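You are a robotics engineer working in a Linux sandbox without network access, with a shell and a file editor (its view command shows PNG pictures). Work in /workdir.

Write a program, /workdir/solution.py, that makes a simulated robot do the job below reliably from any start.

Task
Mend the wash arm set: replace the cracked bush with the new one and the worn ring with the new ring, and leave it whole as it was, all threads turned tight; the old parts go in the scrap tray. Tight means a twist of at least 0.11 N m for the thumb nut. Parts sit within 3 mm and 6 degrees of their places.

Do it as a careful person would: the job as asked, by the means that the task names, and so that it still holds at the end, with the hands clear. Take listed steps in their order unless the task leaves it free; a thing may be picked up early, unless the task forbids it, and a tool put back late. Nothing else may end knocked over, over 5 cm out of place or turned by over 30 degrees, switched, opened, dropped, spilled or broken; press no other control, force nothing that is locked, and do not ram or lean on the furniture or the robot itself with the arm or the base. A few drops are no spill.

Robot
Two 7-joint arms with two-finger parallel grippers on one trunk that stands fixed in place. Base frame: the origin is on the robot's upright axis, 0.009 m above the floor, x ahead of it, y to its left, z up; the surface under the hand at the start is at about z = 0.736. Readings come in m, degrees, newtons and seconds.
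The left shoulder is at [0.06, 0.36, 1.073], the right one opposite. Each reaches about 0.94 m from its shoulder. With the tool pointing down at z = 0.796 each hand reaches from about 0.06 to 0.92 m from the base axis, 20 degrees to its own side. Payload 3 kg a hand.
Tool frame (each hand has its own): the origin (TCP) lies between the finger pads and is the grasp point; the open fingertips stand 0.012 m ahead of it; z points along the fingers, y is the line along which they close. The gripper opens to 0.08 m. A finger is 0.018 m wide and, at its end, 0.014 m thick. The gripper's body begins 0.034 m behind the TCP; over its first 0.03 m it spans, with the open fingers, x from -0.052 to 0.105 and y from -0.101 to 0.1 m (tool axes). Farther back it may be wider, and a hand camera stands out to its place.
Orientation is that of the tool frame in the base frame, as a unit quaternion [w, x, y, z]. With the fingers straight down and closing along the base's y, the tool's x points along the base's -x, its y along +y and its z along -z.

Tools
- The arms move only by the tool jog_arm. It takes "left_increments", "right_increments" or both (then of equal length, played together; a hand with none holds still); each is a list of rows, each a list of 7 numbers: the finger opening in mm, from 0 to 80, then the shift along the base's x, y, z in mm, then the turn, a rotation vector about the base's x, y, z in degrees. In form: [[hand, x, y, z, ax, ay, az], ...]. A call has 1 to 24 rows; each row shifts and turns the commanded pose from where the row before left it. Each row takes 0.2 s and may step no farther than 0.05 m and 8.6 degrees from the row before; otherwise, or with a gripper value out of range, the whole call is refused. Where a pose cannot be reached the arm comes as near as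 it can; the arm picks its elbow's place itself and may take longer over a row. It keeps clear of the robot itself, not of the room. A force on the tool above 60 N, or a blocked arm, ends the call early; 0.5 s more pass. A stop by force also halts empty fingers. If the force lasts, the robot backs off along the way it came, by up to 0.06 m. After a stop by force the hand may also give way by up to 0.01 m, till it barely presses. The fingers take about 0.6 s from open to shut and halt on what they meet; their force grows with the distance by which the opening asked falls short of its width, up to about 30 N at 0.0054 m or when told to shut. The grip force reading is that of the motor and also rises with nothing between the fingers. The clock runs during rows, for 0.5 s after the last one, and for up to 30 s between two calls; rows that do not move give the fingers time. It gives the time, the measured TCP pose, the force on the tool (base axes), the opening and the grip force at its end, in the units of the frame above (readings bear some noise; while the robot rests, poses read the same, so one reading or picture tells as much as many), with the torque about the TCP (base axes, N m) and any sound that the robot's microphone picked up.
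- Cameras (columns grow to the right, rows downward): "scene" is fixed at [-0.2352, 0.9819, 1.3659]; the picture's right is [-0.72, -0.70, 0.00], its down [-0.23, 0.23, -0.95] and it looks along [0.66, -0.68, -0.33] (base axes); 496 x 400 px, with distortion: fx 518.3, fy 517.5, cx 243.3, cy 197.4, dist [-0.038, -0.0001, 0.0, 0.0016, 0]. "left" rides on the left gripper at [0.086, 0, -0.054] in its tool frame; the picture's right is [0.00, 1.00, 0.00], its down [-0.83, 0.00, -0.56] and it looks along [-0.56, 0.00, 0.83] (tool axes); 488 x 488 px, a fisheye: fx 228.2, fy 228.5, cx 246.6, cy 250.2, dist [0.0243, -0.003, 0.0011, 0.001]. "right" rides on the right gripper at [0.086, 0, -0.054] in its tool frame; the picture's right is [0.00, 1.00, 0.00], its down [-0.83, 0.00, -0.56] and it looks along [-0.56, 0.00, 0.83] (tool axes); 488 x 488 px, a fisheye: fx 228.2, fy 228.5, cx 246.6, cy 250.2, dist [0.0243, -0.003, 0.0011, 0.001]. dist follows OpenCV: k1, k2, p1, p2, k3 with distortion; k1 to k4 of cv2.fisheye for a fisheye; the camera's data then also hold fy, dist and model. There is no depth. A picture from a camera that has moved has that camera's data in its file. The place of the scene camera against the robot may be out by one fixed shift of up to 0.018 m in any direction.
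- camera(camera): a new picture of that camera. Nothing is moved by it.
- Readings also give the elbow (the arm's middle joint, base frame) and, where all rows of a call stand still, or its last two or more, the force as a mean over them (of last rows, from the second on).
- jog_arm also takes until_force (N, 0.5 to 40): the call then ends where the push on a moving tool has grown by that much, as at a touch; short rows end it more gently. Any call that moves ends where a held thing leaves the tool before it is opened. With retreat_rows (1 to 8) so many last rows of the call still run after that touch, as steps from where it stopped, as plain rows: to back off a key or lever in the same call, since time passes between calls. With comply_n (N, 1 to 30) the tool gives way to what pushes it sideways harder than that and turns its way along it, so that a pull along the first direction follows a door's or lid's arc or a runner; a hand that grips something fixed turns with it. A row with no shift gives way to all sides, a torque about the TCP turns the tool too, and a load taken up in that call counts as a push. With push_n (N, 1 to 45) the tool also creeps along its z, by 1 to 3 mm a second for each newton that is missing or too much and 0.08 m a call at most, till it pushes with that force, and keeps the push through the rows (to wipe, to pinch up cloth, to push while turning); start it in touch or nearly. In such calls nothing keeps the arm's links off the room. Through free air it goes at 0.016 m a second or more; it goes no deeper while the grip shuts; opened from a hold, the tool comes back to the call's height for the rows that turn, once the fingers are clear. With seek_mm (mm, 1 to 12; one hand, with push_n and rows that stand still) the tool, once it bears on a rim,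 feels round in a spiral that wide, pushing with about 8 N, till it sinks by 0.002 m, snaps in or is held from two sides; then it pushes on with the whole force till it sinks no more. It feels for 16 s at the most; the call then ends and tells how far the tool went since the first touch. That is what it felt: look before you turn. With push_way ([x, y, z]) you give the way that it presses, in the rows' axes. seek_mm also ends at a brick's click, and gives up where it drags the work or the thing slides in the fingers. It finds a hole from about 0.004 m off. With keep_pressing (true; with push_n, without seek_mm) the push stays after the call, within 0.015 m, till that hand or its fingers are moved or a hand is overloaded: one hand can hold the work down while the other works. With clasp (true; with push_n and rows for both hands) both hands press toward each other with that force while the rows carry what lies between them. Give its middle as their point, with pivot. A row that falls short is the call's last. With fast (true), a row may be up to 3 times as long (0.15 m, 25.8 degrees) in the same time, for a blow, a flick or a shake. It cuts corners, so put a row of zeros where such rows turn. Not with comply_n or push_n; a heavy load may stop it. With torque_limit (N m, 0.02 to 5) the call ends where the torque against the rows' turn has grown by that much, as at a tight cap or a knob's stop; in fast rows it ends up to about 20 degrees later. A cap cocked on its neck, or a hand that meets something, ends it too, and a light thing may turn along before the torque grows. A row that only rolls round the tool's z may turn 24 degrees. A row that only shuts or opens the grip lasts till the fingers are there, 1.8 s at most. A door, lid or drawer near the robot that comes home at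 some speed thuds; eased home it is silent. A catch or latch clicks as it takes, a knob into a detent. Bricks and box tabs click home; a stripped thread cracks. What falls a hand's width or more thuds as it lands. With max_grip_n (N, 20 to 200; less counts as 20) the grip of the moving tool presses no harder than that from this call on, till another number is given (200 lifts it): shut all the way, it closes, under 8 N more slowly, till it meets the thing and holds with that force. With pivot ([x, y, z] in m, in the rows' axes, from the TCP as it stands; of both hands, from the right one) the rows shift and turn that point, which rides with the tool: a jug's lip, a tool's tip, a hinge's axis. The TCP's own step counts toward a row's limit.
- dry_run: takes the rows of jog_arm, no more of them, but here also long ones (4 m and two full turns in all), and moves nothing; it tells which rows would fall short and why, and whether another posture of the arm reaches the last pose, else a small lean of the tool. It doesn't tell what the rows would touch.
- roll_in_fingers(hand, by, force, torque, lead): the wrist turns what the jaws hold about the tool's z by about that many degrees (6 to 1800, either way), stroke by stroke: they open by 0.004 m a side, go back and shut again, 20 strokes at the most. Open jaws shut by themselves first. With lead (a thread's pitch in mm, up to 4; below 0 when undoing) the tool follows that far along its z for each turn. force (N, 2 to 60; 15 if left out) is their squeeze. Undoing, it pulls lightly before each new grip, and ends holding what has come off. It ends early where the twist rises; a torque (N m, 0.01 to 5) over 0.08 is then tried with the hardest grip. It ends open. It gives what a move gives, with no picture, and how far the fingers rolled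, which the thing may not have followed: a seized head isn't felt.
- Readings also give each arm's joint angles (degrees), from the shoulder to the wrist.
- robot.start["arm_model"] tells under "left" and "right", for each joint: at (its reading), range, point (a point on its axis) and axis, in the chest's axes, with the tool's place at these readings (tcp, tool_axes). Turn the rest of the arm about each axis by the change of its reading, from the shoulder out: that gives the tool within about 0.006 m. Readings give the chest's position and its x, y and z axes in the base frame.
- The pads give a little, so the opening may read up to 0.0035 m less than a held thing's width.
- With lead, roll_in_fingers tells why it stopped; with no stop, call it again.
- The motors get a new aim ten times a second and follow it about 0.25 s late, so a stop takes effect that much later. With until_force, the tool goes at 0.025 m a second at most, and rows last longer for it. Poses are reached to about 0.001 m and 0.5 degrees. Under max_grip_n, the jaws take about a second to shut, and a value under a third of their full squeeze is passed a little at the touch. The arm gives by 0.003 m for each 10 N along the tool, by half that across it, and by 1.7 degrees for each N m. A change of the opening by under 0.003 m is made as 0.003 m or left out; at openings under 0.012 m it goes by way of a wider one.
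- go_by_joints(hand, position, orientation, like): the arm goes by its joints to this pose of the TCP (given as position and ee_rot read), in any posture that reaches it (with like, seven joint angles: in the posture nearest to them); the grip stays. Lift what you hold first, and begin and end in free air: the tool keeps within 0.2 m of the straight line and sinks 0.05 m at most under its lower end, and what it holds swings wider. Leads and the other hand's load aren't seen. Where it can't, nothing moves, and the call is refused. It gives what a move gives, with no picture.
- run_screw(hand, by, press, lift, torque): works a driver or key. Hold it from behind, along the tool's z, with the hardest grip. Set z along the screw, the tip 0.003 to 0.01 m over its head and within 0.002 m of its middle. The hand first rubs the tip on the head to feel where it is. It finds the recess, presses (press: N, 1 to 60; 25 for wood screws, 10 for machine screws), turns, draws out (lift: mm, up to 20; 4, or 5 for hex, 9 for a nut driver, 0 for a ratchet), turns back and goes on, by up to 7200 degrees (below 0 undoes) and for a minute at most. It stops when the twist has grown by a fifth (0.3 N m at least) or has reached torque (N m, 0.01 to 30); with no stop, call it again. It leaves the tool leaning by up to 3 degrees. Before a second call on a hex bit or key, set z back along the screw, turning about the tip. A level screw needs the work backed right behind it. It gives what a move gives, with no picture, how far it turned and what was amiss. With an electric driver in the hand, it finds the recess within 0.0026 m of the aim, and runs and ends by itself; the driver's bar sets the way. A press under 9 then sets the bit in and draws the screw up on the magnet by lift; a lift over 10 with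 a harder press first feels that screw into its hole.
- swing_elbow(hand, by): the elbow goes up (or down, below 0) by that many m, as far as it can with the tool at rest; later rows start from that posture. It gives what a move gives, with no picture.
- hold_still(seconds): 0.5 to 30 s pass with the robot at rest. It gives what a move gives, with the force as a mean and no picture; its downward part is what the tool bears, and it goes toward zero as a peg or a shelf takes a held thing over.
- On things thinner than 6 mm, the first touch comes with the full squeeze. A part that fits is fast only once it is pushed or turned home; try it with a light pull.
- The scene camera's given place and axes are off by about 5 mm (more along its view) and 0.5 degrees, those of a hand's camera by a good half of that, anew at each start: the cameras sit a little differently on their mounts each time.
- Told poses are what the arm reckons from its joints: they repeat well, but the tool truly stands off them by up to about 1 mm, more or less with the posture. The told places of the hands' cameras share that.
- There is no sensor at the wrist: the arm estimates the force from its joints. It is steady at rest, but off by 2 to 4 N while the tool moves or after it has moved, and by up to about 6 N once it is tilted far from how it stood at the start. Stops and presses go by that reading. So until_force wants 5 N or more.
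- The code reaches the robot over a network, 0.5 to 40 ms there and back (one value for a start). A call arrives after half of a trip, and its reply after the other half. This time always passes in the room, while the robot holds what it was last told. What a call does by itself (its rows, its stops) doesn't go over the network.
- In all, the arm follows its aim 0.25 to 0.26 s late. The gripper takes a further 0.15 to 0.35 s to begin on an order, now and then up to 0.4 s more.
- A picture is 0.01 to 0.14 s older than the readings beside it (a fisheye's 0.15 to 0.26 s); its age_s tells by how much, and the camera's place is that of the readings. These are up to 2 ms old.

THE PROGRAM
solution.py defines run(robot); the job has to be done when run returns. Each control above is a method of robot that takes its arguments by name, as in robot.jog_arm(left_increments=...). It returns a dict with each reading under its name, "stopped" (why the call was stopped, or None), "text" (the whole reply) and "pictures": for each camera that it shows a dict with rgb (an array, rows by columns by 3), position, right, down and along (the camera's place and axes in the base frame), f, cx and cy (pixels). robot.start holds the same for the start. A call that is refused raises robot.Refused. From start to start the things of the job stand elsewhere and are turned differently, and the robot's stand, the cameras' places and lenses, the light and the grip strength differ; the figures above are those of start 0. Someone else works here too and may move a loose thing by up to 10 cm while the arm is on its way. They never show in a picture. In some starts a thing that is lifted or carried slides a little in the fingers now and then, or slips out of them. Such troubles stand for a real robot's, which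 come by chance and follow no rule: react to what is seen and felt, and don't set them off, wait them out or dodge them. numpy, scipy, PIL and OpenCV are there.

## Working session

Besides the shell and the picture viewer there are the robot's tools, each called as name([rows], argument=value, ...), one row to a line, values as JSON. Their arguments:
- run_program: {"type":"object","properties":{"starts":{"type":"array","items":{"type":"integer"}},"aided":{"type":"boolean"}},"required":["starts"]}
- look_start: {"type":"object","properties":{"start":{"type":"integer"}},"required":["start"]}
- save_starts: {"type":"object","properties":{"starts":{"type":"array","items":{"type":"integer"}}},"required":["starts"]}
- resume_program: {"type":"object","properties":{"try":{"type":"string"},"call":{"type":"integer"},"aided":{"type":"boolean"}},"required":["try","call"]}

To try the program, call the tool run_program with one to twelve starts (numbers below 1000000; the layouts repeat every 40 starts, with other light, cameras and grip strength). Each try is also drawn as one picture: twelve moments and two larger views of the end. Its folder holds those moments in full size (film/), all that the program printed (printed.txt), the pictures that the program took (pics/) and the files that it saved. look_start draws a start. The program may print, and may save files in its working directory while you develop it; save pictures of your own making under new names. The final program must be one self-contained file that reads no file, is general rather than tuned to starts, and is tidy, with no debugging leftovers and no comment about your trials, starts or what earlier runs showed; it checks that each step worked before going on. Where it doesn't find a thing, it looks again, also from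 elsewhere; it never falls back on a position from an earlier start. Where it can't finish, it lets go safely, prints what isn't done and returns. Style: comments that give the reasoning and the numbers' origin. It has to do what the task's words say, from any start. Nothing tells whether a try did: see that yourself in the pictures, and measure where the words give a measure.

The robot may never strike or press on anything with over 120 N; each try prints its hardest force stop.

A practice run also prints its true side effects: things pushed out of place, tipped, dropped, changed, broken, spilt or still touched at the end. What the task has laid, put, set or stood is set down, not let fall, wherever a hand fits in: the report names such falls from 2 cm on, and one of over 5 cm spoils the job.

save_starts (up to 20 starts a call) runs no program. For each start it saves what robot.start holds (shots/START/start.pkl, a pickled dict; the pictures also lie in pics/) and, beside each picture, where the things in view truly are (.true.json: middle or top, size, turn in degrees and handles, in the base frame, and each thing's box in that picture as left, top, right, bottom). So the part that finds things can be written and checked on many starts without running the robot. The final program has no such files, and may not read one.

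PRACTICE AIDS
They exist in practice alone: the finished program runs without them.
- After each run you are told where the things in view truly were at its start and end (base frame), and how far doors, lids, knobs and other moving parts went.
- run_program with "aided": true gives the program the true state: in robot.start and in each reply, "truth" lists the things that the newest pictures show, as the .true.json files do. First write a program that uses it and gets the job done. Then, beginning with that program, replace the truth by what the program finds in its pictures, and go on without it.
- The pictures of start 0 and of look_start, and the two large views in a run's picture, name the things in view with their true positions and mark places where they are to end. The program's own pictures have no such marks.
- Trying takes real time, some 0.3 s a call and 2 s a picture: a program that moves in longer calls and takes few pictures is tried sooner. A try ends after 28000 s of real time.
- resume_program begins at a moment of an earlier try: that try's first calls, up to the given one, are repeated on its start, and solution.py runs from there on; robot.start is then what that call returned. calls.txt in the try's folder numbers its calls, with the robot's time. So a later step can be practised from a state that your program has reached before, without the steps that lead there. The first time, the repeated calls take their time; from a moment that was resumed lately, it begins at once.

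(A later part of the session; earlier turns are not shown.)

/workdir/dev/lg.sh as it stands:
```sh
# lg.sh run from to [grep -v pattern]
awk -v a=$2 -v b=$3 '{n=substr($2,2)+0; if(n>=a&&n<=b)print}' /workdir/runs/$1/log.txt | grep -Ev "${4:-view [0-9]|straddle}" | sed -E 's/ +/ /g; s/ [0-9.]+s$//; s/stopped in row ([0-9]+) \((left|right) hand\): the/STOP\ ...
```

run_program(starts=[1,4,9,10,0,5,28,12,34,6], aided=true)

```text
start 1: the program ran to its end; ended at 658 s after 367 calls; force stops 0; side effects: none; picture: runs/015_start1/film.png
truly, at the start (base frame, m): new bush middle [0.629, 0.335, 0.751], turned -154.0 degrees; grey wash arm middle [0.683, 0.136, 0.813], turned -87.0 degrees; new ring middle [0.559, 0.329, 0.75], turned 141.0 degrees; steel rinse arm middle [0.683, 0.136, 0.852], turned -87.0 degrees; thumb nut middle [0.683, 0.136, 0.873], turned -87.0 degrees; cracked bush middle [0.683, 0.136, 0.791], turned -87.0 degrees; worn ring middle [0.683, 0.136, 0.834], turned -87.0 degrees; scrap tray top [0.596, -0.179, 0.747], turned -87.0 degrees; scrap tray middle [0.596, -0.179, 0.758], turned -87.0 degrees; service stand middle [0.683, 0.136, 0.809], turned -87.0 degrees; green kit board middle [0.653, 0.135, 0.74], turned -87.0 degrees
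truly, at the end (base frame, m): new bush middle [0.681, 0.136, 0.791], turned 133.0 degrees; grey wash arm middle [0.681, 0.136, 0.813], turned -89.0 degrees; new ring middle [0.681, 0.137, 0.834], turned 138.0 degrees; steel rinse arm middle [0.681, 0.136, 0.852], turned -89.0 degrees; thumb nut middle [0.681, 0.136, 0.873], turned 144.0 degrees; cracked bush middle [0.594, -0.17, 0.755], turned -139.0 degrees; worn ring middle [0.597, -0.213, 0.754], turned -87.0 degrees; scrap tray top [0.596, -0.179, 0.747], turned -87.0 degrees
[654] Done: the set is whole and tight, and the old parts are in the tray.

start 4: the program ran to its end; ended at 840 s after 554 calls; force stops 0; side effects: none; picture: runs/015_start4/film.png
truly, at the start (base frame, m): new bush middle [0.693, 0.309, 0.765], turned -83.0 degrees; grey wash arm middle [0.788, 0.195, 0.827], turned -76.0 degrees; new ring middle [0.566, 0.342, 0.764], turned -129.0 degrees; steel rinse arm middle [0.788, 0.195, 0.866], turned -76.0 degrees; thumb nut middle [0.788, 0.195, 0.887], turned -76.0 degrees; cracked bush middle [0.788, 0.195, 0.805], turned -76.0 degrees; worn ring middle [0.788, 0.195, 0.848], turned -76.0 degrees; scrap tray top [0.763, -0.131, 0.761], turned -76.0 degrees; scrap tray middle [0.763, -0.131, 0.772], turned -76.0 degrees
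truly, at the end (base frame, m): new bush middle [0.779, 0.196, 0.805], turned -118.0 degrees; grey wash arm middle [0.779, 0.195, 0.827], turned -81.0 degrees; new ring middle [0.779, 0.196, 0.848], turned -104.0 degrees; steel rinse arm middle [0.779, 0.195, 0.866], turned -81.0 degrees; thumb nut middle [0.779, 0.196, 0.887], turned 161.0 degrees; cracked bush middle [0.759, -0.121, 0.769], turned -106.0 degrees; worn ring middle [0.772, -0.168, 0.768], turned -160.0 degrees; scrap tray top [0.763, -0.131, 0.761], turned -76.0 degrees
[525] Trying again: the grey wash arm slipped out of the fingers.
[558] Trying again: the way to the steel rinse arm has changed.
[570] Trying again: the way to the steel rinse arm has changed.
[583] Trying again: the way to the steel rinse arm has changed.
[837] Done: the set is whole and tight, and the old parts are in the tray.

start 9: the program ran to its end; ended at 652 s after 388 calls; force stops 0; side effects: none; picture: runs/015_start9/film.png
truly, at the start (base frame, m): new bush middle [0.689, 0.226, 0.753], turned -130.0 degrees; grey wash arm middle [0.801, -0.055, 0.815], turned -102.0 degrees; new ring middle [0.734, 0.135, 0.752], turned 92.0 degrees; steel rinse arm middle [0.801, -0.055, 0.854], turned -102.0 degrees; thumb nut middle [0.801, -0.055, 0.875], turned -102.0 degrees; cracked bush middle [0.801, -0.055, 0.793], turned -102.0 degrees; worn ring middle [0.801, -0.055, 0.836], turned -102.0 degrees; scrap tray top [0.635, -0.337, 0.749], turned -102.0 degrees; scrap tray middle [0.635, -0.337, 0.76], turned -102.0 degrees
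truly, at the end (base frame, m): new bush middle [0.801, -0.055, 0.793], turned 178.0 degrees; grey wash arm middle [0.802, -0.055, 0.815], turned -102.0 degrees; new ring middle [0.801, -0.056, 0.836], turned 92.0 degrees; steel rinse arm middle [0.801, -0.055, 0.854], turned -102.0 degrees; thumb nut middle [0.801, -0.055, 0.875], turned -131.0 degrees; cracked bush middle [0.631, -0.349, 0.757], turned -173.0 degrees; worn ring middle [0.641, -0.303, 0.756], turned -102.0 degrees; scrap tray top [0.635, -0.337, 0.749], turned -102.0 degrees; scrap tray middle [0.635, -0.337, 0.76], turned -102.0 degrees; red crew t-shirt middle [0.741, -0.617, 0.783], its own corners (two of the hem, then the upper outer ends) [[0.648, -0.606, 0.742], [0.755, -0.602, 0.74], [0.636, -0.727, 0.751], [0.686, -0.545, 0.74]], the middle of its top edge [0.842, -0.671, 0.743], 12% lying open
[649] Done: the set is whole and tight, and the old parts are in the tray.

start 10: the program ran to its end; ended at 625 s after 390 calls; force stops 0; side effects: none; picture: runs/015_start10/film.png
truly, at the start (base frame, m): new bush middle [0.551, 0.298, 0.76], turned -104.0 degrees; grey wash arm middle [0.706, 0.071, 0.822], turned -94.0 degrees; new ring middle [0.514, 0.214, 0.759], turned -36.0 degrees; steel rinse arm middle [0.706, 0.071, 0.861], turned -94.0 degrees; thumb nut middle [0.706, 0.071, 0.882], turned -94.0 degrees; cracked bush middle [0.706, 0.071, 0.8], turned -94.0 degrees; worn ring middle [0.706, 0.071, 0.843], turned -94.0 degrees; scrap tray top [0.582, -0.232, 0.756], turned -94.0 degrees; scrap tray middle [0.582, -0.232, 0.767], turned -94.0 degrees; red crew t-shirt middle [0.728, -0.494, 0.79], its own corners (two of the hem, then the upper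 outer ends) [[0.634, -0.496, 0.749], [0.739, -0.476, 0.748], [0.64, -0.617, 0.758], [0.663, -0.43, 0.747]], the middle of its top edge [0.836, -0.532, 0.751], 12% lying open
truly, at the end (base frame, m): new bush middle [0.706, 0.071, 0.8], turned 166.0 degrees; grey wash arm middle [0.706, 0.071, 0.822], turned -95.0 degrees; new ring middle [0.706, 0.071, 0.843], turned -126.0 degrees; steel rinse arm middle [0.705, 0.071, 0.861], turned -94.0 degrees; thumb nut middle [0.706, 0.071, 0.882], turned 143.0 degrees; cracked bush middle [0.581, -0.243, 0.764], turned -100.0 degrees; worn ring middle [0.583, -0.196, 0.763], turned -94.0 degrees; scrap tray top [0.582, -0.232, 0.756], turned -94.0 degrees; red crew t-shirt middle [0.728, -0.494, 0.79], its own corners (two of the hem, then the upper outer ends) [[0.634, -0.496, 0.749], [0.739, -0.476, 0.748], [0.64, -0.617, 0.758], [0.663, -0.43, 0.747]], the middle of its top edge [0.836, -0.532, 0.751], 12% lying open
[622] Done: the set is whole and tight, and the old parts are in the tray.

start 0: the program ran to its end; ended at 481 s after 282 calls; force stops 0; side effects: none; picture: runs/015_start0/film.png
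truly, at the start (base frame, m): new bush middle [0.572, 0.203, 0.75], turned 152.0 degrees; grey wash arm middle [0.771, 0.03, 0.812], turned -78.0 degrees; new ring middle [0.453, 0.095, 0.743], turned 96.0 degrees; steel rinse arm middle [0.771, 0.03, 0.851], turned -78.0 degrees; thumb nut middle [0.771, 0.03, 0.872], turned -78.0 degrees; cracked bush middle [0.771, 0.03, 0.79], turned -78.0 degrees; worn ring middle [0.771, 0.03, 0.833], turned -78.0 degrees; scrap tray top [0.734, -0.295, 0.746], turned -78.0 degrees; service stand middle [0.771, 0.03, 0.809], turned -78.0 degrees; green kit board middle [0.742, 0.024, 0.739], turned -78.0 degrees; scrap tray middle [0.734, -0.295, 0.757], turned -78.0 degrees
truly, at the end (base frame, m): new bush middle [0.772, 0.03, 0.79], turned 84.0 degrees; grey wash arm middle [0.772, 0.03, 0.812], turned -77.0 degrees; new ring middle [0.772, 0.031, 0.833], turned 96.0 degrees; steel rinse arm middle [0.772, 0.031, 0.851], turned -78.0 degrees; thumb nut middle [0.771, 0.03, 0.872], turned 156.0 degrees; cracked bush middle [0.729, -0.285, 0.754], turned -33.0 degrees; worn ring middle [0.74, -0.33, 0.753], turned 162.0 degrees; scrap tray top [0.734, -0.295, 0.746], turned -78.0 degrees
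[478] Done: the set is whole and tight, and the old parts are in the tray.

start 5: the program ran to its end; ended at 509 s after 276 calls; force stops 0; side effects: none; picture: runs/015_start5/film.png
truly, at the start (base frame, m): new bush middle [0.679, 0.0, 0.753], turned 35.0 degrees; grey wash arm middle [0.812, -0.161, 0.815], turned -102.0 degrees; new ring middle [0.833, 0.015, 0.752], turned -41.0 degrees; steel rinse arm middle [0.812, -0.161, 0.854], turned -102.0 degrees; thumb nut middle [0.812, -0.161, 0.876], turned -102.0 degrees; cracked bush middle [0.812, -0.161, 0.793], turned -102.0 degrees; worn ring middle [0.812, -0.161, 0.836], turned -102.0 degrees; scrap tray top [0.643, -0.442, 0.749], turned -102.0 degrees; scrap tray middle [0.643, -0.442, 0.76], turned -102.0 degrees
truly, at the end (base frame, m): new bush middle [0.812, -0.162, 0.793], turned 60.0 degrees; grey wash arm middle [0.812, -0.162, 0.815], turned -102.0 degrees; new ring middle [0.812, -0.162, 0.836], turned -116.0 degrees; steel rinse arm middle [0.812, -0.162, 0.854], turned -103.0 degrees; thumb nut middle [0.812, -0.162, 0.876], turned 132.0 degrees; cracked bush middle [0.64, -0.453, 0.757], turned -157.0 degrees; worn ring middle [0.65, -0.405, 0.756], turned -103.0 degrees; scrap tray top [0.643, -0.442, 0.749], turned -102.0 degrees; scrap tray middle [0.643, -0.442, 0.76], turned -102.0 degrees
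[507] Done: the set is whole and tight, and the old parts are in the tray.

start 28: the program ran to its end; ended at 156 s after 84 calls; force stops 8, the hardest at 118 N; side effects: sa stand was pushed out of place; picture: runs/015_start28/film.png
truly, at the start (base frame, m): new bush middle [0.531, 0.279, 0.755], turned 121.0 degrees; grey wash arm middle [0.834, 0.148, 0.823], turned -79.0 degrees; new ring middle [0.691, 0.292, 0.76], turned -43.0 degrees; steel rinse arm middle [0.834, 0.148, 0.862], turned -79.0 degrees; thumb nut middle [0.834, 0.148, 0.883], turned -79.0 degrees; cracked bush middle [0.834, 0.148, 0.801], turned -79.0 degrees; worn ring middle [0.834, 0.148, 0.844], turned -79.0 degrees; scrap tray top [0.789, -0.176, 0.757], turned -79.0 degrees; scrap tray middle [0.789, -0.176, 0.768], turned -79.0 degrees
truly, at the end (base frame, m): new bush middle [0.531, 0.279, 0.755], turned 121.0 degrees; grey wash arm middle [0.779, 0.396, 0.823], turned 134.0 degrees; new ring middle [0.691, 0.292, 0.76], turned -43.0 degrees; steel rinse arm middle [0.779, 0.396, 0.862], turned 133.0 degrees; thumb nut middle [0.779, 0.397, 0.891], turned 116.0 degrees; cracked bush middle [0.779, 0.396, 0.801], turned 134.0 degrees; worn ring middle [0.779, 0.396, 0.844], turned 134.0 degrees; scrap tray top [0.789, -0.176, 0.757], turned -79.0 degrees
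[120] Trying again: the left hand was stopped: stopped in row 4 (left hand): the force on the tool passed its limit at 60 N (the readings are from after the stop); the commanded pose is now the measured one.
[125] Trying again: the left hand was stopped: stopped in row 4 (left hand): the force on the tool passed its limit at 118 N (the readings are from after the stop); the commanded pose is now the measured one.
[129] Trying again: the left hand was stopped: stopped in row 4 (left hand): the force on the tool passed its limit at 74 N (the readings are from after the stop); the commanded pose is now the measured one.
[133] Trying again: the left hand was stopped: stopped in row 4 (left hand): the force on the tool passed its limit at 74 N (the readings are from after the stop); the commanded pose is now the measured one.
[138] Trying again: the left hand was stopped: stopped in row 3 (left hand): the force on the tool passed its limit at 60 N (the readings are from after the stop); the commanded pose is now the measured one.
[141] Trying again: the left hand was stopped: stopped in row 4 (left hand): the force on the tool passed its limit at 104 N (the readings are from after the stop); the commanded pose is now the measured one.
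[144] Trying again: the left hand was stopped: stopped in row 4 (left hand): the force on the tool passed its limit at 94 N (the readings are from after the stop); the commanded pose is now the measured one.
[148] Trying again: the left hand was stopped: stopped in row 4 (left hand): the force on the tool passed its limit at 84 N (the readings are from after the stop); the commanded pose is now the measured one.
[148] Stopped: the thumb nut has not arrived after 8 attempts. Not done: take the thumb nut off; take the rinse arm off; put the worn ring in the tray; take the wash arm off; put the cracked bush in the tray; fit the new bush; lay the new ring ready; lay the thumb nut ready; put the wash arm back; fit the new ring; put the rinse arm back; screw the thumb nut on tight; check that the rinse arm is still in line; check that the old parts are still in the tray.

start 12: the program ran to its end; ended at 555 s after 340 calls; force stops 0; side effects: none; picture: runs/015_start12/film.png
truly, at the start (base frame, m): new bush middle [0.607, 0.114, 0.753], turned 121.0 degrees; grey wash arm middle [0.788, 0.039, 0.815], turned -80.0 degrees; new ring middle [0.546, 0.212, 0.751], turned -172.0 degrees; steel rinse arm middle [0.788, 0.039, 0.854], turned -80.0 degrees; thumb nut middle [0.788, 0.039, 0.875], turned -80.0 degrees; cracked bush middle [0.788, 0.039, 0.793], turned -80.0 degrees; worn ring middle [0.788, 0.039, 0.836], turned -80.0 degrees; scrap tray top [0.739, -0.285, 0.749], turned -80.0 degrees; scrap tray middle [0.739, -0.285, 0.76], turned -80.0 degrees
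truly, at the end (base frame, m): new bush middle [0.789, 0.039, 0.793], turned 51.0 degrees; grey wash arm middle [0.79, 0.039, 0.815], turned -81.0 degrees; new ring middle [0.789, 0.04, 0.836], turned -95.0 degrees; steel rinse arm middle [0.789, 0.039, 0.854], turned -80.0 degrees; thumb nut middle [0.789, 0.04, 0.875], turned 157.0 degrees; cracked bush middle [0.741, -0.296, 0.757], turned -75.0 degrees; worn ring middle [0.732, -0.25, 0.756], turned -80.0 degrees; scrap tray top [0.739, -0.285, 0.749], turned -80.0 degrees
[143] Trying again: the steel rinse arm did not come to stand at the height expected.
[150] Trying again: the steel rinse arm did not come to stand at the height expected.
[157] Trying again: the steel rinse arm did not come to stand at the height expected.
[161] Trying again: the steel rinse arm slipped out of the fingers.
[552] Done: the set is whole and tight, and the old parts are in the tray.

start 34: the program ran to its end; ended at 468 s after 266 calls; force stops 0; side effects: none; picture: runs/015_start34/film.png
truly, at the start (base frame, m): new bush middle [0.842, 0.039, 0.76], turned 32.0 degrees; grey wash arm middle [0.801, -0.116, 0.822], turned -104.0 degrees; new ring middle [0.522, 0.083, 0.753], turned 114.0 degrees; steel rinse arm middle [0.801, -0.116, 0.861], turned -104.0 degrees; thumb nut middle [0.801, -0.116, 0.882], turned -104.0 degrees; cracked bush middle [0.801, -0.116, 0.8], turned -104.0 degrees; worn ring middle [0.801, -0.116, 0.843], turned -104.0 degrees; scrap tray top [0.624, -0.391, 0.756], turned -104.0 degrees; scrap tray middle [0.624, -0.391, 0.767], turned -104.0 degrees; green kit board middle [0.772, -0.108, 0.749], turned -104.0 degrees; service stand middle [0.801, -0.116,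 0.818], turned -104.0 degrees; red crew t-shirt middle [0.72, -0.675, 0.789], its own corners (two of the hem, then the upper outer ends) [[0.627, -0.66, 0.749], [0.734, -0.66, 0.747], [0.61, -0.78, 0.758], [0.667, -0.6, 0.747]], the middle of its top edge [0.819, -0.733, 0.75], 12% lying open
truly, at the end (base frame, m): new bush middle [0.802, -0.115, 0.8], turned -17.0 degrees; grey wash arm middle [0.802, -0.115, 0.822], turned -102.0 degrees; new ring middle [0.803, -0.115, 0.843], turned 114.0 degrees; steel rinse arm middle [0.802, -0.114, 0.861], turned -104.0 degrees; thumb nut middle [0.802, -0.115, 0.882], turned -131.0 degrees; cracked bush middle [0.623, -0.403, 0.764], turned -160.0 degrees; worn ring middle [0.632, -0.354, 0.763], turned -104.0 degrees; scrap tray top [0.624, -0.391, 0.756], turned -104.0 degrees; scrap tray middle [0.624, -0.391, 0.767], turned -104.0 degrees; red crew t-shirt middle [0.72, -0.675, 0.789], its own corners (two of the hem, then the upper outer ends) [[0.627, -0.66, 0.749], [0.734, -0.66, 0.747], [0.61, -0.78, 0.758], [0.667, -0.6, 0.747]], the middle of its top edge [0.819, -0.733, 0.75], 12% lying open
[465] Done: the set is whole and tight, and the old parts are in the tray.

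start 6: the program ran to its end; ended at 396 s after 275 calls; force stops 0; side effects: none; picture: runs/015_start6/film.png
truly, at the start (base frame, m): new bush middle [0.548, 0.267, 0.763], turned 136.0 degrees; grey wash arm middle [0.727, 0.008, 0.826], turned -98.0 degrees; new ring middle [0.643, 0.214, 0.763], turned -84.0 degrees; steel rinse arm middle [0.727, 0.008, 0.865], turned -98.0 degrees; thumb nut middle [0.727, 0.008, 0.886], turned -98.0 degrees; cracked bush middle [0.727, 0.008, 0.804], turned -98.0 degrees; worn ring middle [0.727, 0.008, 0.847], turned -98.0 degrees; scrap tray top [0.582, -0.285, 0.76], turned -98.0 degrees; scrap tray middle [0.582, -0.285, 0.771], turned -98.0 degrees; service stand middle [0.727, 0.008, 0.823], turned -98.0 degrees; green kit board middle [0.698, 0.012, 0.753], turned -98.0 degrees
truly, at the end (base frame, m): new bush middle [0.676, 0.154, 0.764], turned 106.0 degrees; grey wash arm middle [0.478, 0.05, 0.764], turned -98.0 degrees; new ring middle [0.643, 0.214, 0.763], turned -84.0 degrees; steel rinse arm middle [0.595, 0.025, 0.767], turned -98.0 degrees; thumb nut middle [0.761, 0.261, 0.765], turned -6.0 degrees; cracked bush middle [0.579, -0.297, 0.768], turned -89.0 degrees; worn ring middle [0.586, -0.249, 0.767], turned -19.0 degrees; scrap tray top [0.582, -0.285, 0.76], turned -98.0 degrees; red crew t-shirt middle [0.709, -0.557, 0.794], its own corners (two of the hem, then the upper outer ends) [[0.615, -0.552, 0.753], [0.721, -0.54, 0.752], [0.612, -0.673, 0.762], [0.649, -0.488, 0.751]], the middle of its top edge [0.814, -0.603, 0.755], 12% lying open; scrap tray middle [0.582, -0.285, 0.771], turned -98.0 degrees
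[172] Trying again: the worn ring is not where it was.
[300] Trying again: the way to the new bush has changed.
[325] Trying again: the way to the new bush has changed.
[350] Trying again: the way to the new bush has changed.
[392] Stopped: the new bush has not arrived after 8 attempts. Not done: fit the new bush; lay the new ring ready; lay the thumb nut ready; put the wash arm back; fit the new ring; put the rinse arm back; screw the thumb nut on tight; check that the rinse arm is still in line; check that the old parts are still in the tray.
```

```bash
cd /workdir; J=X sh dev/lg.sh 015_start28 20 60 "view [0-9]|straddle|see (scrap|new|worn|steel)" 250
```

```text
 64.3 #20 jog_ l 13 [ 0. 0. 0. 7.8 -2.2 -263.9] -> [833.1 148. 892.3] o 48.3 F [-1. 0.1 -0.6] M [-0.04, -0.15, -0.27] J [ 2 66 31 46 -29 72 -178] {'head pan, tilt': [1.1, 44.3]}
 64.3 #21 see stand v8 g1 s 0.78 vis 0.49 [833.2 145.7 753.4] err [ 0.2 -2.3 -0.1] yaw 0.4
 64.3 #21 see thumb nut v8 g1 s 0.63 vis 1.00 [833.1 146.2 876.6] err [ 0.1 -1.8 0.6]
 68.3 #22 jog_ l 13 [ 0. 0. 0.9 -7.8 2.2 263.9] -> [832.5 147. 893.5] o 34.3 F [ 3.6 -2.7 -0.9] M [0.31, 0.33, -0.18] J [16 64 -2 45 2 71 77] {'head pan, tilt': [1.1, 44.3]}
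 72.9 #23 jog_ l 13 [ 0. 0. 0. 7.8 -2.2 -263.9] -> [833.6 147.1 893.9] o 48.3 F [-2. 0.3 -0.7] M [0.01, -0.32, -0.02] J [ 2 66 31 46 -29 72 -178] {'head pan, tilt': [1.1, 44.3]}
 72.9 #24 see stand v9 g1 s 0.78 vis 0.49 [833.3 146. 753.4] err [ 0.3 -2. -0.1] yaw 0.4
 72.9 #24 see thumb nut v9 g1 s 0.54 vis 1.00 [833.2 146.3 877.4] err [ 0.2 -1.7 0.4]
 76.9 #25 jog_ l 13 [ 0. 0. 0.9 -7.8 2.2 263.9] -> [832.5 146.9 894.3] o 34.6 F [ 6.6 -2.8 -1.9] M [0.28, 0.52, -0.16] J [16 64 -2 44 2 71 77] {'head pan, tilt': [1.1, 44.3]}
 81.2 #26 jog_ l 13 [ 0. 0. 0. 7.8 -2.2 -263.9] -> [833.7 147.3 895.6] o 47.5 F [-0.4 0. -1.2] M [0.09, -0.16, -0.07] J [ 2 66 31 46 -30 72 -179] {'head pan, tilt': [1.1, 44.3]}
 81.2 #27 see stand v10 g1 s 0.76 vis 0.49 [833.3 146.4 753.4] err [ 0.3 -1.6 -0.1] yaw 0.4
 81.2 #27 see thumb nut v10 g1 s 0.59 vis 1.00 [833.4 146.5 878.5] err [ 0.4 -1.5 0.5]
 85.3 #28 jog_ l 13 [ 0. 0. 0.9 -7.8 2.2 263.9] -> [832.3 147.1 895.5] o 35.1 F [ 5.5 -1.8 -1.2] M [0.2, 0.54, -0.33] J [16 63 -2 45 2 71 77] {'head pan, tilt': [1.1, 44.3]}
 89.0 #29 jog_ l 13 [ 0. 0. 0. 7.8 -2.2 -263.9] -> [833.7 147. 896.6] o 48.1 F [-0.4 1.2 -1.2] M [0.06, -0.13, -0.22] J [ 2 66 31 46 -29 72 -178] {'head pan, tilt': [1.1, 44.3]}
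 89.0 #30 see stand v11 g1 s 0.69 vis 0.49 [833.5 146.8 753.4] err [ 0.5 -2.2 -0.1] yaw 0.3
 89.0 #30 see thumb nut v11 g1 s 0.63 vis 1.00 [833.3 146.9 878.5] err [ 0.3 -2.1 -0.5]
 93.0 #31 jog_ l 13 [ 0. 0. 0.9 -7.8 2.2 263.9] -> [832.3 146.8 896.8] o 35.1 F [ 6.8 -1.3 -3.1] M [0.45, 0.38, -0.07] J [16 63 -2 45 1 71 77] {'head pan, tilt': [1.1, 44.3]}
 97.0 #32 jog_ l 13 [ 0. 0. 0. 7.8 -2.2 -263.9] -> [833.4 147. 897.8] o 48.1 F [-0.6 -0.4 -0.3] M [0.1, -0.11, -0.02] J [ 2 66 31 45 -29 73 -179] {'head pan, tilt': [1.1, 44.3]}
 97.0 #33 see stand v12 g1 s 0.77 vis 0.49 [833.3 146.6 753.4] err [ 0.3 -2.4 -0.1] yaw 0.4
 97.0 #33 see thumb nut v12 g1 s 0.57 vis 1.00 [833.4 146.8 880.3] err [ 0.4 -2.2 0.3]
 101.0 #34 jog_ l 13 [ 0. 0. 0.9 -7.8 2.2 263.9] -> [832. 146.7 898.9] o 34.8 F [ 4.5 -2.3 -1. ] M [0.59, 0.17, -0.13] J [16 63 -2 45 1 71 77] {'head pan, tilt': [1.1, 44.3]}
 102.1 #35 jog_ l 1 [ 0. 0. 5. -0. -0.1 -0. ] {uf: 6} -> [831.9 146.7 898.9] o 34.8 F [ 7.2 -2.3 -1.8] M [0.46, 0.03, -0.17] STOP1 force; the commanded pose now lies on the row's line, as far along as the tool got J [16 63 -2 45 1 71 77] {'head pan, 
 102.8 #36 jog_ l 1 [ 0. 0. -2. 0. 0.1 0. ] -> [832. 146.7 898.9] o 34.8 F [ 1.4 -1.3 2.7] M [0.49, 0.06, -0.13] J [16 63 -2 45 1 71 77] {'head pan, tilt': [1.1, 44.3]}
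 106.6 #37 jog_ l 13 [ 0. 0. 0. 7.6 -1.8 -263.9] -> [833. 147.9 897.3] o 47.8 F [-0.5 -0.5 -0.3] M [0.17, -0.02, -0.13] J [ 2 66 31 46 -29 72 -179] {'head pan, tilt': [1.1, 44.3]}
 106.6 #38 see stand v13 g1 s 0.78 vis 0.49 [833.3 146.5 753.4] err [ 1.3 -2.5 -0.1] yaw 0.4
 106.6 #38 see thumb nut v13 g1 s 0.55 vis 1.00 [833.1 146.7 881.2] err [ 1.1 -2.3 0.2]
 110.6 #39 jog_ l 13 [ 0. 0. 0.9 -7.6 1.8 263.9] -> [832.2 147.1 898.1] o 34.3 F [ 3. -2.3 -0.6] M [0.55, 0.25, -0.11] J [16 63 -2 45 1 71 77] {'head pan, tilt': [1.1, 44.3]}
 111.3 #40 jog_ l 1 [ 0. 0. 5. -0.1 -0.1 -0. ] {uf: 6} -> [831.9 147. 898.2] o 34.3 F [ 3.9 -3.1 -5.9] M [0.53, 0.18, -0.12] J [16 63 -2 45 1 71 77] {'head pan, tilt': [1.1, 44.3]}
 111.3 #40 > lift left
 112.0 #41 jog_ l 1 [ 0. 0. 1. -0.8 -0.3 -0. ] {uf: 12} -> [831.2 146.7 898.3] o 34.3 F [ 5.3 -2.8 -6.5] M [0.56, 0.53, -0.18] J [16 62 -1 47 1 70 77] {'head pan, tilt': [1.1, 44.3]}
 112.9 #42 jog_ l 1 [ 0. 0. 20.2 -0.1 -0.3 -0. ] -> [832. 147.8 919.6] o 34.3 F [ -2.6 0.3 -24.4] M [0.17, -0.1, -0.13] J [16 60 -1 48 2 71 76] {'head pan, tilt': [1.1, 44.3]}
 112.9 #42 > lay_down left left 0
 112.9 #42 > carry_to left 12
 118.5 #44 jog_ l 21 [ -58.2 247.7 -0. 0.6 1.3 -141.2] -> [774.7 394.4 924.2] o 34.3 F [ -1.6 -0.4 -24.9] M [-0.01, -0.23, -0.28] J [-17 40 19 83 -14 60 -74] {'head pan, tilt': [1.1, 44.3]}
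 118.5 #45 see thumb nut v14 g10 s 0.67 vis 1.00 [774.8 393.2 907.4] err [ 0.9 -1.8 -0.6] tilt 0.7/1
 118.5 #45 > set_down left 12
 120.3 #46 jog_ l 5 [ 0. 0. -139.8 -0.2 -1.2 0. ] -> [777.6 395.2 896.3] o 34.3 F [ -5. -0.3 -14.4] M [0.13, -0.22, -0.12] STOP4 force on the tool passed its limit at 60 N (the readings are from after the stop); the commanded pose is now the measured
 120.3 #46 PRINT Trying again: the left hand was stopped: STOP4 force on the tool passed its limit at 60 N (the readings are from after the stop); the commanded pose is now the measured one.
 120.3 #46 > recover thumb nut
 120.3 #46 > lift left
 121.8 #47 jog_ l 1 [ 0. 0. 23.1 -0.4 -0.1 0. ] -> [777. 396. 916.4] o 34.3 F [ -0.5 -0.1 -24.3] M [0.18, -0.19, -0.3] J [-18 41 19 84 -14 58 -75] {'head pan, tilt': [1.1, 44.3], 'stops so far': '1, the hardest at 60 N'}
 121.8 #47 > lay_down left left 0
 121.8 #47 > carry_to left 12
 123.4 #49 jog_ l 1 [-3.8 0.4 3. 0.2 -0.1 0.3] -> [773.1 396.4 918.7] o 34.3 F [ 0.4 0.5 -23.9] M [0.16, -0.1, -0.3] J [-18 40 19 85 -14 58 -75] {'head pan, tilt': [1.1, 44.3], 'stops so far': '1, the hardest at 60 N'}
 123.4 #50 see thumb nut v15 g10 s 0.67 vis 1.00 [773.3 395.4 903.2] err [ 0.3 -2.5 -0.8] tilt 0.8/1
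 123.4 #50 > set_down left 12
 125.3 #51 jog_ l 5 [ 0. 0. -135.6 0. -0. -0. ] -> [776. 397. 893.9] o 34.3 F [-9.5 0. -8.2] M [0.2, -0.59, -0.29] STOP4 force on the tool passed its limit at 118 N (the readings are from after the stop); the commanded pose is now the measured one J 
 125.3 #51 PRINT Trying again: the left hand was stopped: STOP4 force on the tool passed its limit at 118 N (the readings are from after the stop); the commanded pose is now the measured one.
 125.3 #51 > recover thumb nut
 125.3 #51 > lift left
 126.0 #52 jog_ l 1 [ 0. 0. 25.5 -0.2 1.8 0. ] -> [776.9 396.5 913.8] o 34.3 F [ 0. -1.1 -26.8] M [0.27, -0.47, -0.09] J [-17 41 19 83 -14 58 -75] {'head pan, tilt': [1.1, 44.3], 'stops so far': '2, the hardest at 118 N'}
 126.0 #52 > lay_down left left 0
 126.0 #52 > carry_to left 12
 127.0 #54 jog_ l 2 [-3.5 -0.5 5.6 0.3 -0.7 0.3] -> [773.4 396.2 919.7] o 34.3 F [ 0.6 1. -24.7] M [0.06, -0.27, -0.08] J [-17 40 19 85 -14 58 -75] {'head pan, tilt': [1.1, 44.3], 'stops so far': '2, the hardest at 118 N'}
 127.0 #55 see thumb nut v16 g10 s 0.50 vis 1.00 [773.5 397.5 908.6] err [0.5 0.4 0.6] tilt 0.5/2
 127.0 #55 > set_down left 12
 128.9 #56 jog_ l 5 [ 0. 0. -141.1 -0. -0. 0. ] -> [776.9 396.5 893.6] o 34.3 F [ -6.3 0.3 -12.9] M [0.15, -0.38, -0.11] STOP4 force on the tool passed its limit at 74 N (the readings are from after the stop); the commanded pose is now the measured o
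 128.9 #56 PRINT Trying again: the left hand was stopped: STOP4 force on the tool passed its limit at 74 N (the readings are from after the stop); the commanded pose is now the measured one.
 128.9 #56 > recover thumb nut
 128.9 #56 > lift left
 129.8 #57 jog_ l 1 [ 0. 0. 25.8 -0.3 2.1 0. ] -> [775.8 396.1 914.1] o 34.3 F [ -1. 0.4 -24.6] M [0.24, -0.36, -0.24] J [-17 41 18 84 -14 58 -75] {'head pan, tilt': [1.1, 44.3], 'stops so far': '3, the hardest at 118 N'}
 129.8 #57 > lay_down left left 0
 129.8 #57 > carry_to left 12
 130.8 #59 jog_ l 2 [-2.2 -2.3 5.3 0.1 -0.4 0.4] -> [775.3 393.9 920.6] o 34.3 F [ -0.4 -0.2 -24.3] M [0.13, -0.29, -0.35] J [-17 40 18 85 -14 57 -74] {'head pan, tilt': [1.1, 44.3], 'stops so far': '3, the hardest at 118 N'}
 130.8 #60 see thumb nut v17 g10 s 0.50 vis 1.00 [775.4 394.9 909. ] err [ 0.5 -0.3 1. ] tilt 1.4/2
 130.8 #60 > set_down left 12
```

```bash
cd /workdir && for s in 1 9 4 10; do echo == $s; sed -E 's/ +/ /g' runs/015_start$s/exp.txt; done
```

```text
== 1
#69 steel rinse arm seek (2, 0, 0): h 117.6 -> 97.9 in 3s tool moved [-1.4 0.2] stand [ 0.1 -0. ] hold [-0.1 0.1 -0.3] [ 0.1 -0. 0. ]
#78 steel rinse arm seek (0, -2.5, 0): h 117.2 -> 97.8 in 3s tool moved [0.2 1.5] stand [-0. 0.2] hold [ 0.7 -0.1 -0.2] [-0.1 0.1 -0.1]
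#87 steel rinse arm seek (-2.5, 2.5, 0): h 118.1 -> 97.9 in 3s tool moved [ 2.6 -1.7] stand [-0.1 0. ] hold [ 0.1 -0.2 -0.3] [-0.2 -0. 0. ]
#112 worn ring seek (2, 0, 0): h 117.2 -> 83.1 in 4s tool moved [-1.9 0.1] stand [-0. 0.2] hold [ 0.2 -0. 0. ] [0. 0. 0.]
#121 worn ring seek (0, -2.5, 0): h 118.7 -> 83.6 in 4s tool moved [-0.6 1.9] stand [-0.1 -0. ] hold [-0.1 -0.1 0.3] [ 0. -0. 0.]
#130 worn ring seek (-2.5, 2.5, 0): h 118.4 -> 83.5 in 4s tool moved [ 2.2 -2.4] stand [ 0.2 -0.2] hold [-0.3 0.1 -1.3] [-0. -0.5 0. ]
#155 grey wash arm seek (2, 0, 0): h 117.9 -> 56.5 in 6s tool moved [0.7 0.5] stand [ 0.1 -0.1] hold [ 0.1 -0. 0. ] [-0. 0.2 -0.2]
#164 grey wash arm seek (0, -2.5, 0): h 116.8 -> 56.2 in 7s tool moved [-0.8 2.9] stand [ 0.4 -0.1] hold [-0.4 0.2 -0.4] [ 0.1 -0.1 0.1]
#172 grey wash arm seek (-2.5, 2.5, 0): h 107.1 -> 107.1 in 0s tool moved [ 1.3 -1. ] stand [ 0. -0.1] hold [ 0.1 -0. 0. ] [-0.1 0.1 -0. ]
#197 cracked bush seek (2, 0, 0): h 120.3 -> 39.8 in 10s tool moved [-2.7 -2. ] stand [-0.2 0.2] hold [ 0.4 -0.3 0.4] [-0.1 1.4 -0.1]
#206 cracked bush seek (0, -2.5, 0): h 117.0 -> 39.6 in 18s tool moved [-2.1 0.3] stand [-0.9 -0.4] hold [0.1 0.1 0.3] [ 0.1 -0.5 0.1]
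#215 cracked bush seek (-2.5, 2.5, 0): h 120.1 -> 40.2 in 13s tool moved [ 1.4 -5. ] stand [0. 0.3] hold [ 0.1 -0. 0.2] [-0. 0.6 -0. ]
== 9
#71 steel rinse arm seek (2, 0, 0): h 117.7 -> 98.3 in 3s tool moved [-1.8 -0.2] stand [-0.1 -0.1] hold [-0.1 0.2 0.3] [0.1 0.2 0. ]
#79 steel rinse arm seek (0, -2.5, 0): h 108.7 -> 108.7 in 0s tool moved [-0.6 2.3] stand [-0.1 -0.1] hold [ 0.5 -0. 0. ] [0. 0.7 0. ]
#88 steel rinse arm seek (-2.5, 2.5, 0): h 117.1 -> 97.4 in 3s tool moved [ 2.4 -1.1] stand [-0.2 0.2] hold [ 0.5 -0. -0.6] [-0. 1. 0.]
#113 worn ring seek (2, 0, 0): h 118.3 -> 83.1 in 4s tool moved [-1.6 0.3] stand [ 0.1 -0.1] hold [ 0. 0.2 -0.1] [ 0. 0.4 -0. ]
#122 worn ring seek (0, -2.5, 0): h 119.9 -> 82.8 in 9s tool moved [0.6 3.1] stand [ 0.1 -0.2] hold [-0.2 -0.3 -0.3] [-0. -0.7 -0.1]
#131 worn ring seek (-2.5, 2.5, 0): h 113.5 -> 83.0 in 8s tool moved [ 2.9 -1.4] stand [-0.2 0.5] hold [-0.6 0.3 -0.1] [ 0.2 -0.1 0. ]
#156 grey wash arm seek (2, 0, 0): h 118.7 -> 53.8 in 6s tool moved [ 0.3 -1. ] stand [ 0.2 -0.1] hold [ 0.9 0. -2.3] [-0. -1.8 -0.3]
#164 grey wash arm seek (0, -2.5, 0): h 100.1 -> 100.1 in 0s tool moved [-0.3 1. ] stand [0.2 0.1] hold [ 0.5 -0. 0.8] [-0. 0.1 -0. ]
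#173 grey wash arm seek (-2.5, 2.5, 0): h 120.5 -> 102.1 in 6s tool moved [ 1.2 -2.5] stand [ 0.2 -0. ] hold [ -1.8 -0.3 -12.9] [ -0.2 -12.3 -0. ]
#198 cracked bush seek (2, 0, 0): h 118.9 -> 39.2 in 8s tool moved [-2.5 -0.1] stand [-0.2 -0. ] hold [-1.9 0.1 -1.1] [ 0. -8.2 0. ]
#207 cracked bush seek (0, -2.5, 0): h 119.4 -> 39.5 in 10s tool moved [-2.6 2.5] stand [ 0.2 -0.1] hold [ 0.9 -0.1 0.6] [-0. 3.7 -0. ]
#215 cracked bush seek (-2.5, 2.5, 0): h 99.8 -> 99.8 in 0s tool moved [ 0.2 -1.4] stand [0.1 0. ] hold [-0.2 0.1 0.4] [ 0. -0.9 0. ]
== 4
#69 steel rinse arm push (2, 0, 0): h 117.4 -> 117.8 in 1s tool moved [-0.4 -0.3] stand [0.1 0.1] hold [-0.7 -0.3 0. ] [-0.1 0.1 0. ]
#77 steel rinse arm push (0, -2.5, 0): h 98.8 -> 98.8 in 0s tool moved [-0.1 1.5] stand [-0. -0.4] hold [-0.2 0.3 -0.3] [0.1 0.1 0. ]
#86 steel rinse arm push (-2.5, 2.5, 0): h 118.5 -> 100.3 in 1s tool moved [ 1.7 -1.6] stand [-0.2 0.1] hold [-0.1 0.1 0.2] [ 0. -0.1 -0.1]
#111 worn ring push (2, 0, 0): h 117.9 -> 100.2 in 1s tool moved [-1.3 -0.2] stand [ 0.4 -0.2] hold [-0.1 -0. -0. ] [-0. 0.5 0. ]
#119 worn ring push (0, -2.5, 0): h 99.8 -> 99.8 in 0s tool moved [0. 1.7] stand [-0. -0.] hold [ 0. -0.1 -0.3] [-0.1 0.3 0. ]
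#128 worn ring push (-2.5, 2.5, 0): h 119.9 -> 101.2 in 1s tool moved [ 1.2 -1.8] stand [-0.7 0.5] hold [-0.2 0.2 0. ] [ 0.1 -0.6 -0. ]
#172 grey wash arm push (2, 0, 0): h 121.3 -> 105.7 in 1s tool moved [1.5 0.2] stand [-0.2 0.5] hold [ -1.9 -0.1 -16.8] [ -0.2 -17.8 1.3]
#181 grey wash arm push (0, -2.5, 0): h 122.4 -> 109.7 in 2s tool moved [2.3 1.5] stand [-0.2 0.2] hold [ 1.3 -0.1 2.8] [-0. 0.3 -0.2]
#190 grey wash arm push (-2.5, 2.5, 0): h 117.0 -> 110.4 in 2s tool moved [ 2.8 -2.2] stand [ 0.3 -0.1] hold [-0.2 0. 4.3] [0.1 4. 0.1]
#215 cracked bush push (2, 0, 0): h 120.0 -> 120.0 in 1s tool moved [ 0.8 -0.5] stand [-0. 0.1] hold [-0.3 0.1 -0. ] [ 0. -1.2 0. ]
#224 cracked bush push (0, -2.5, 0): h 116.9 -> 98.9 in 1s tool moved [-0.3 1.6] stand [-0. -0.1] hold [-1.8 -0.1 -1.9] [ -0. -12.6 -0.1]
#233 cracked bush push (-2.5, 2.5, 0): h 119.8 -> 119.7 in 1s tool moved [ 0.9 -0.3] stand [ 0.3 -0.3] hold [0.5 0.5 0. ] [0.2 1.1 0.2]
#335 new ring push (2, 0, 0): h 117.6 -> 100.1 in 1s tool moved [-1.4 -0.4] stand [ 0.1 -0. ] hold [ 0. -0.2 0.4] [-0.1 -0.1 -0. ]
#344 new ring push (0, -2.5, 0): h 117.5 -> 99.1 in 1s tool moved [-0.1 1.3] stand [ 0.1 -0.2] hold [0.1 0.2 0.6] [0.1 0.5 0. ]
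#353 new ring push (-2.5, 2.5, 0): h 120.2 -> 101.8 in 1s tool moved [ 1.6 -2.3] stand [-1.4 1.3] hold [-0.4 0.1 -0.2] [-0.1 -3.6 0. ]
== 10
#67 steel rinse arm push (2, 0, 0): h 116.9 -> 99.8 in 1s tool moved [-1. -0.1] stand [ 0. -0.] hold [-0. -0.2 -0.7] [-0.2 0. -0. ]
#75 steel rinse arm push (0, -2.5, 0): h 100.0 -> 100.0 in 0s tool moved [0.2 1.6] stand [-0. 0.2] hold [-0. 0.2 0.7] [ 0.1 0. -0. ]
#84 steel rinse arm push (-2.5, 2.5, 0): h 118.2 -> 102.2 in 1s tool moved [ 1.8 -2. ] stand [-0.6 0.4] hold [ 0.1 0.1 -0.3] [0. 0.1 0.2]
#109 worn ring push (2, 0, 0): h 117.1 -> 99.0 in 1s tool moved [-1.4 -0.7] stand [0.1 0.1] hold [0. 0.1 0.2] [ 0.1 -0.3 -0. ]
#117 worn ring push (0, -2.5, 0): h 100.1 -> 100.1 in 0s tool moved [-0.1 1.3] stand [-0.1 0.2] hold [ 0.4 -0.2 0.2] [-0.1 1. 0.1]
#126 worn ring push (-2.5, 2.5, 0): h 119.9 -> 102.3 in 1s tool moved [ 1.8 -2.4] stand [-0.5 -0. ] hold [-0.7 -0.2 -0.4] [-0.2 -3.4 -0. ]
#150 grey wash arm push (2, 0, 0): h 100.1 -> 100.1 in 0s tool moved [-1.1 0.8] stand [-0.3 -0.1] hold [-0.1 -0.2 0.2] [-0.1 -0.2 -0. ]
#159 grey wash arm push (0, -2.5, 0): h 117.5 -> 102.4 in 1s tool moved [0.4 1. ] stand [ 0.2 -0.1] hold [ -1.9 0. -20.4] [ -0. -19.7 0.5]
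#167 grey wash arm push (-2.5, 2.5, 0): h 106.3 -> 106.3 in 0s tool moved [ 0.9 -1.7] stand [-0.1 0.1] hold [ 2.3 -0.1 -10.1] [ -0.1 -10. 0.1]
#192 cracked bush push (2, 0, 0): h 120.1 -> 119.7 in 1s tool moved [0.1 0.2] stand [-0.1 0.3] hold [ 0.7 -0.2 -0.6] [-0.1 -1.1 -0.1]
#200 cracked bush push (0, -2.5, 0): h 99.1 -> 99.1 in 0s tool moved [-1.2 -0. ] stand [-0.1 0.2] hold [0.1 0.1 0.6] [0. 1.8 0.1]
#209 cracked bush push (-2.5, 2.5, 0): h 120.6 -> 120.5 in 1s tool moved [ 0.3 -0.7] stand [ 0.2 -0.1] hold [ 0. 0.3 -0.8] [ 0.1 -2. 0.1]
```

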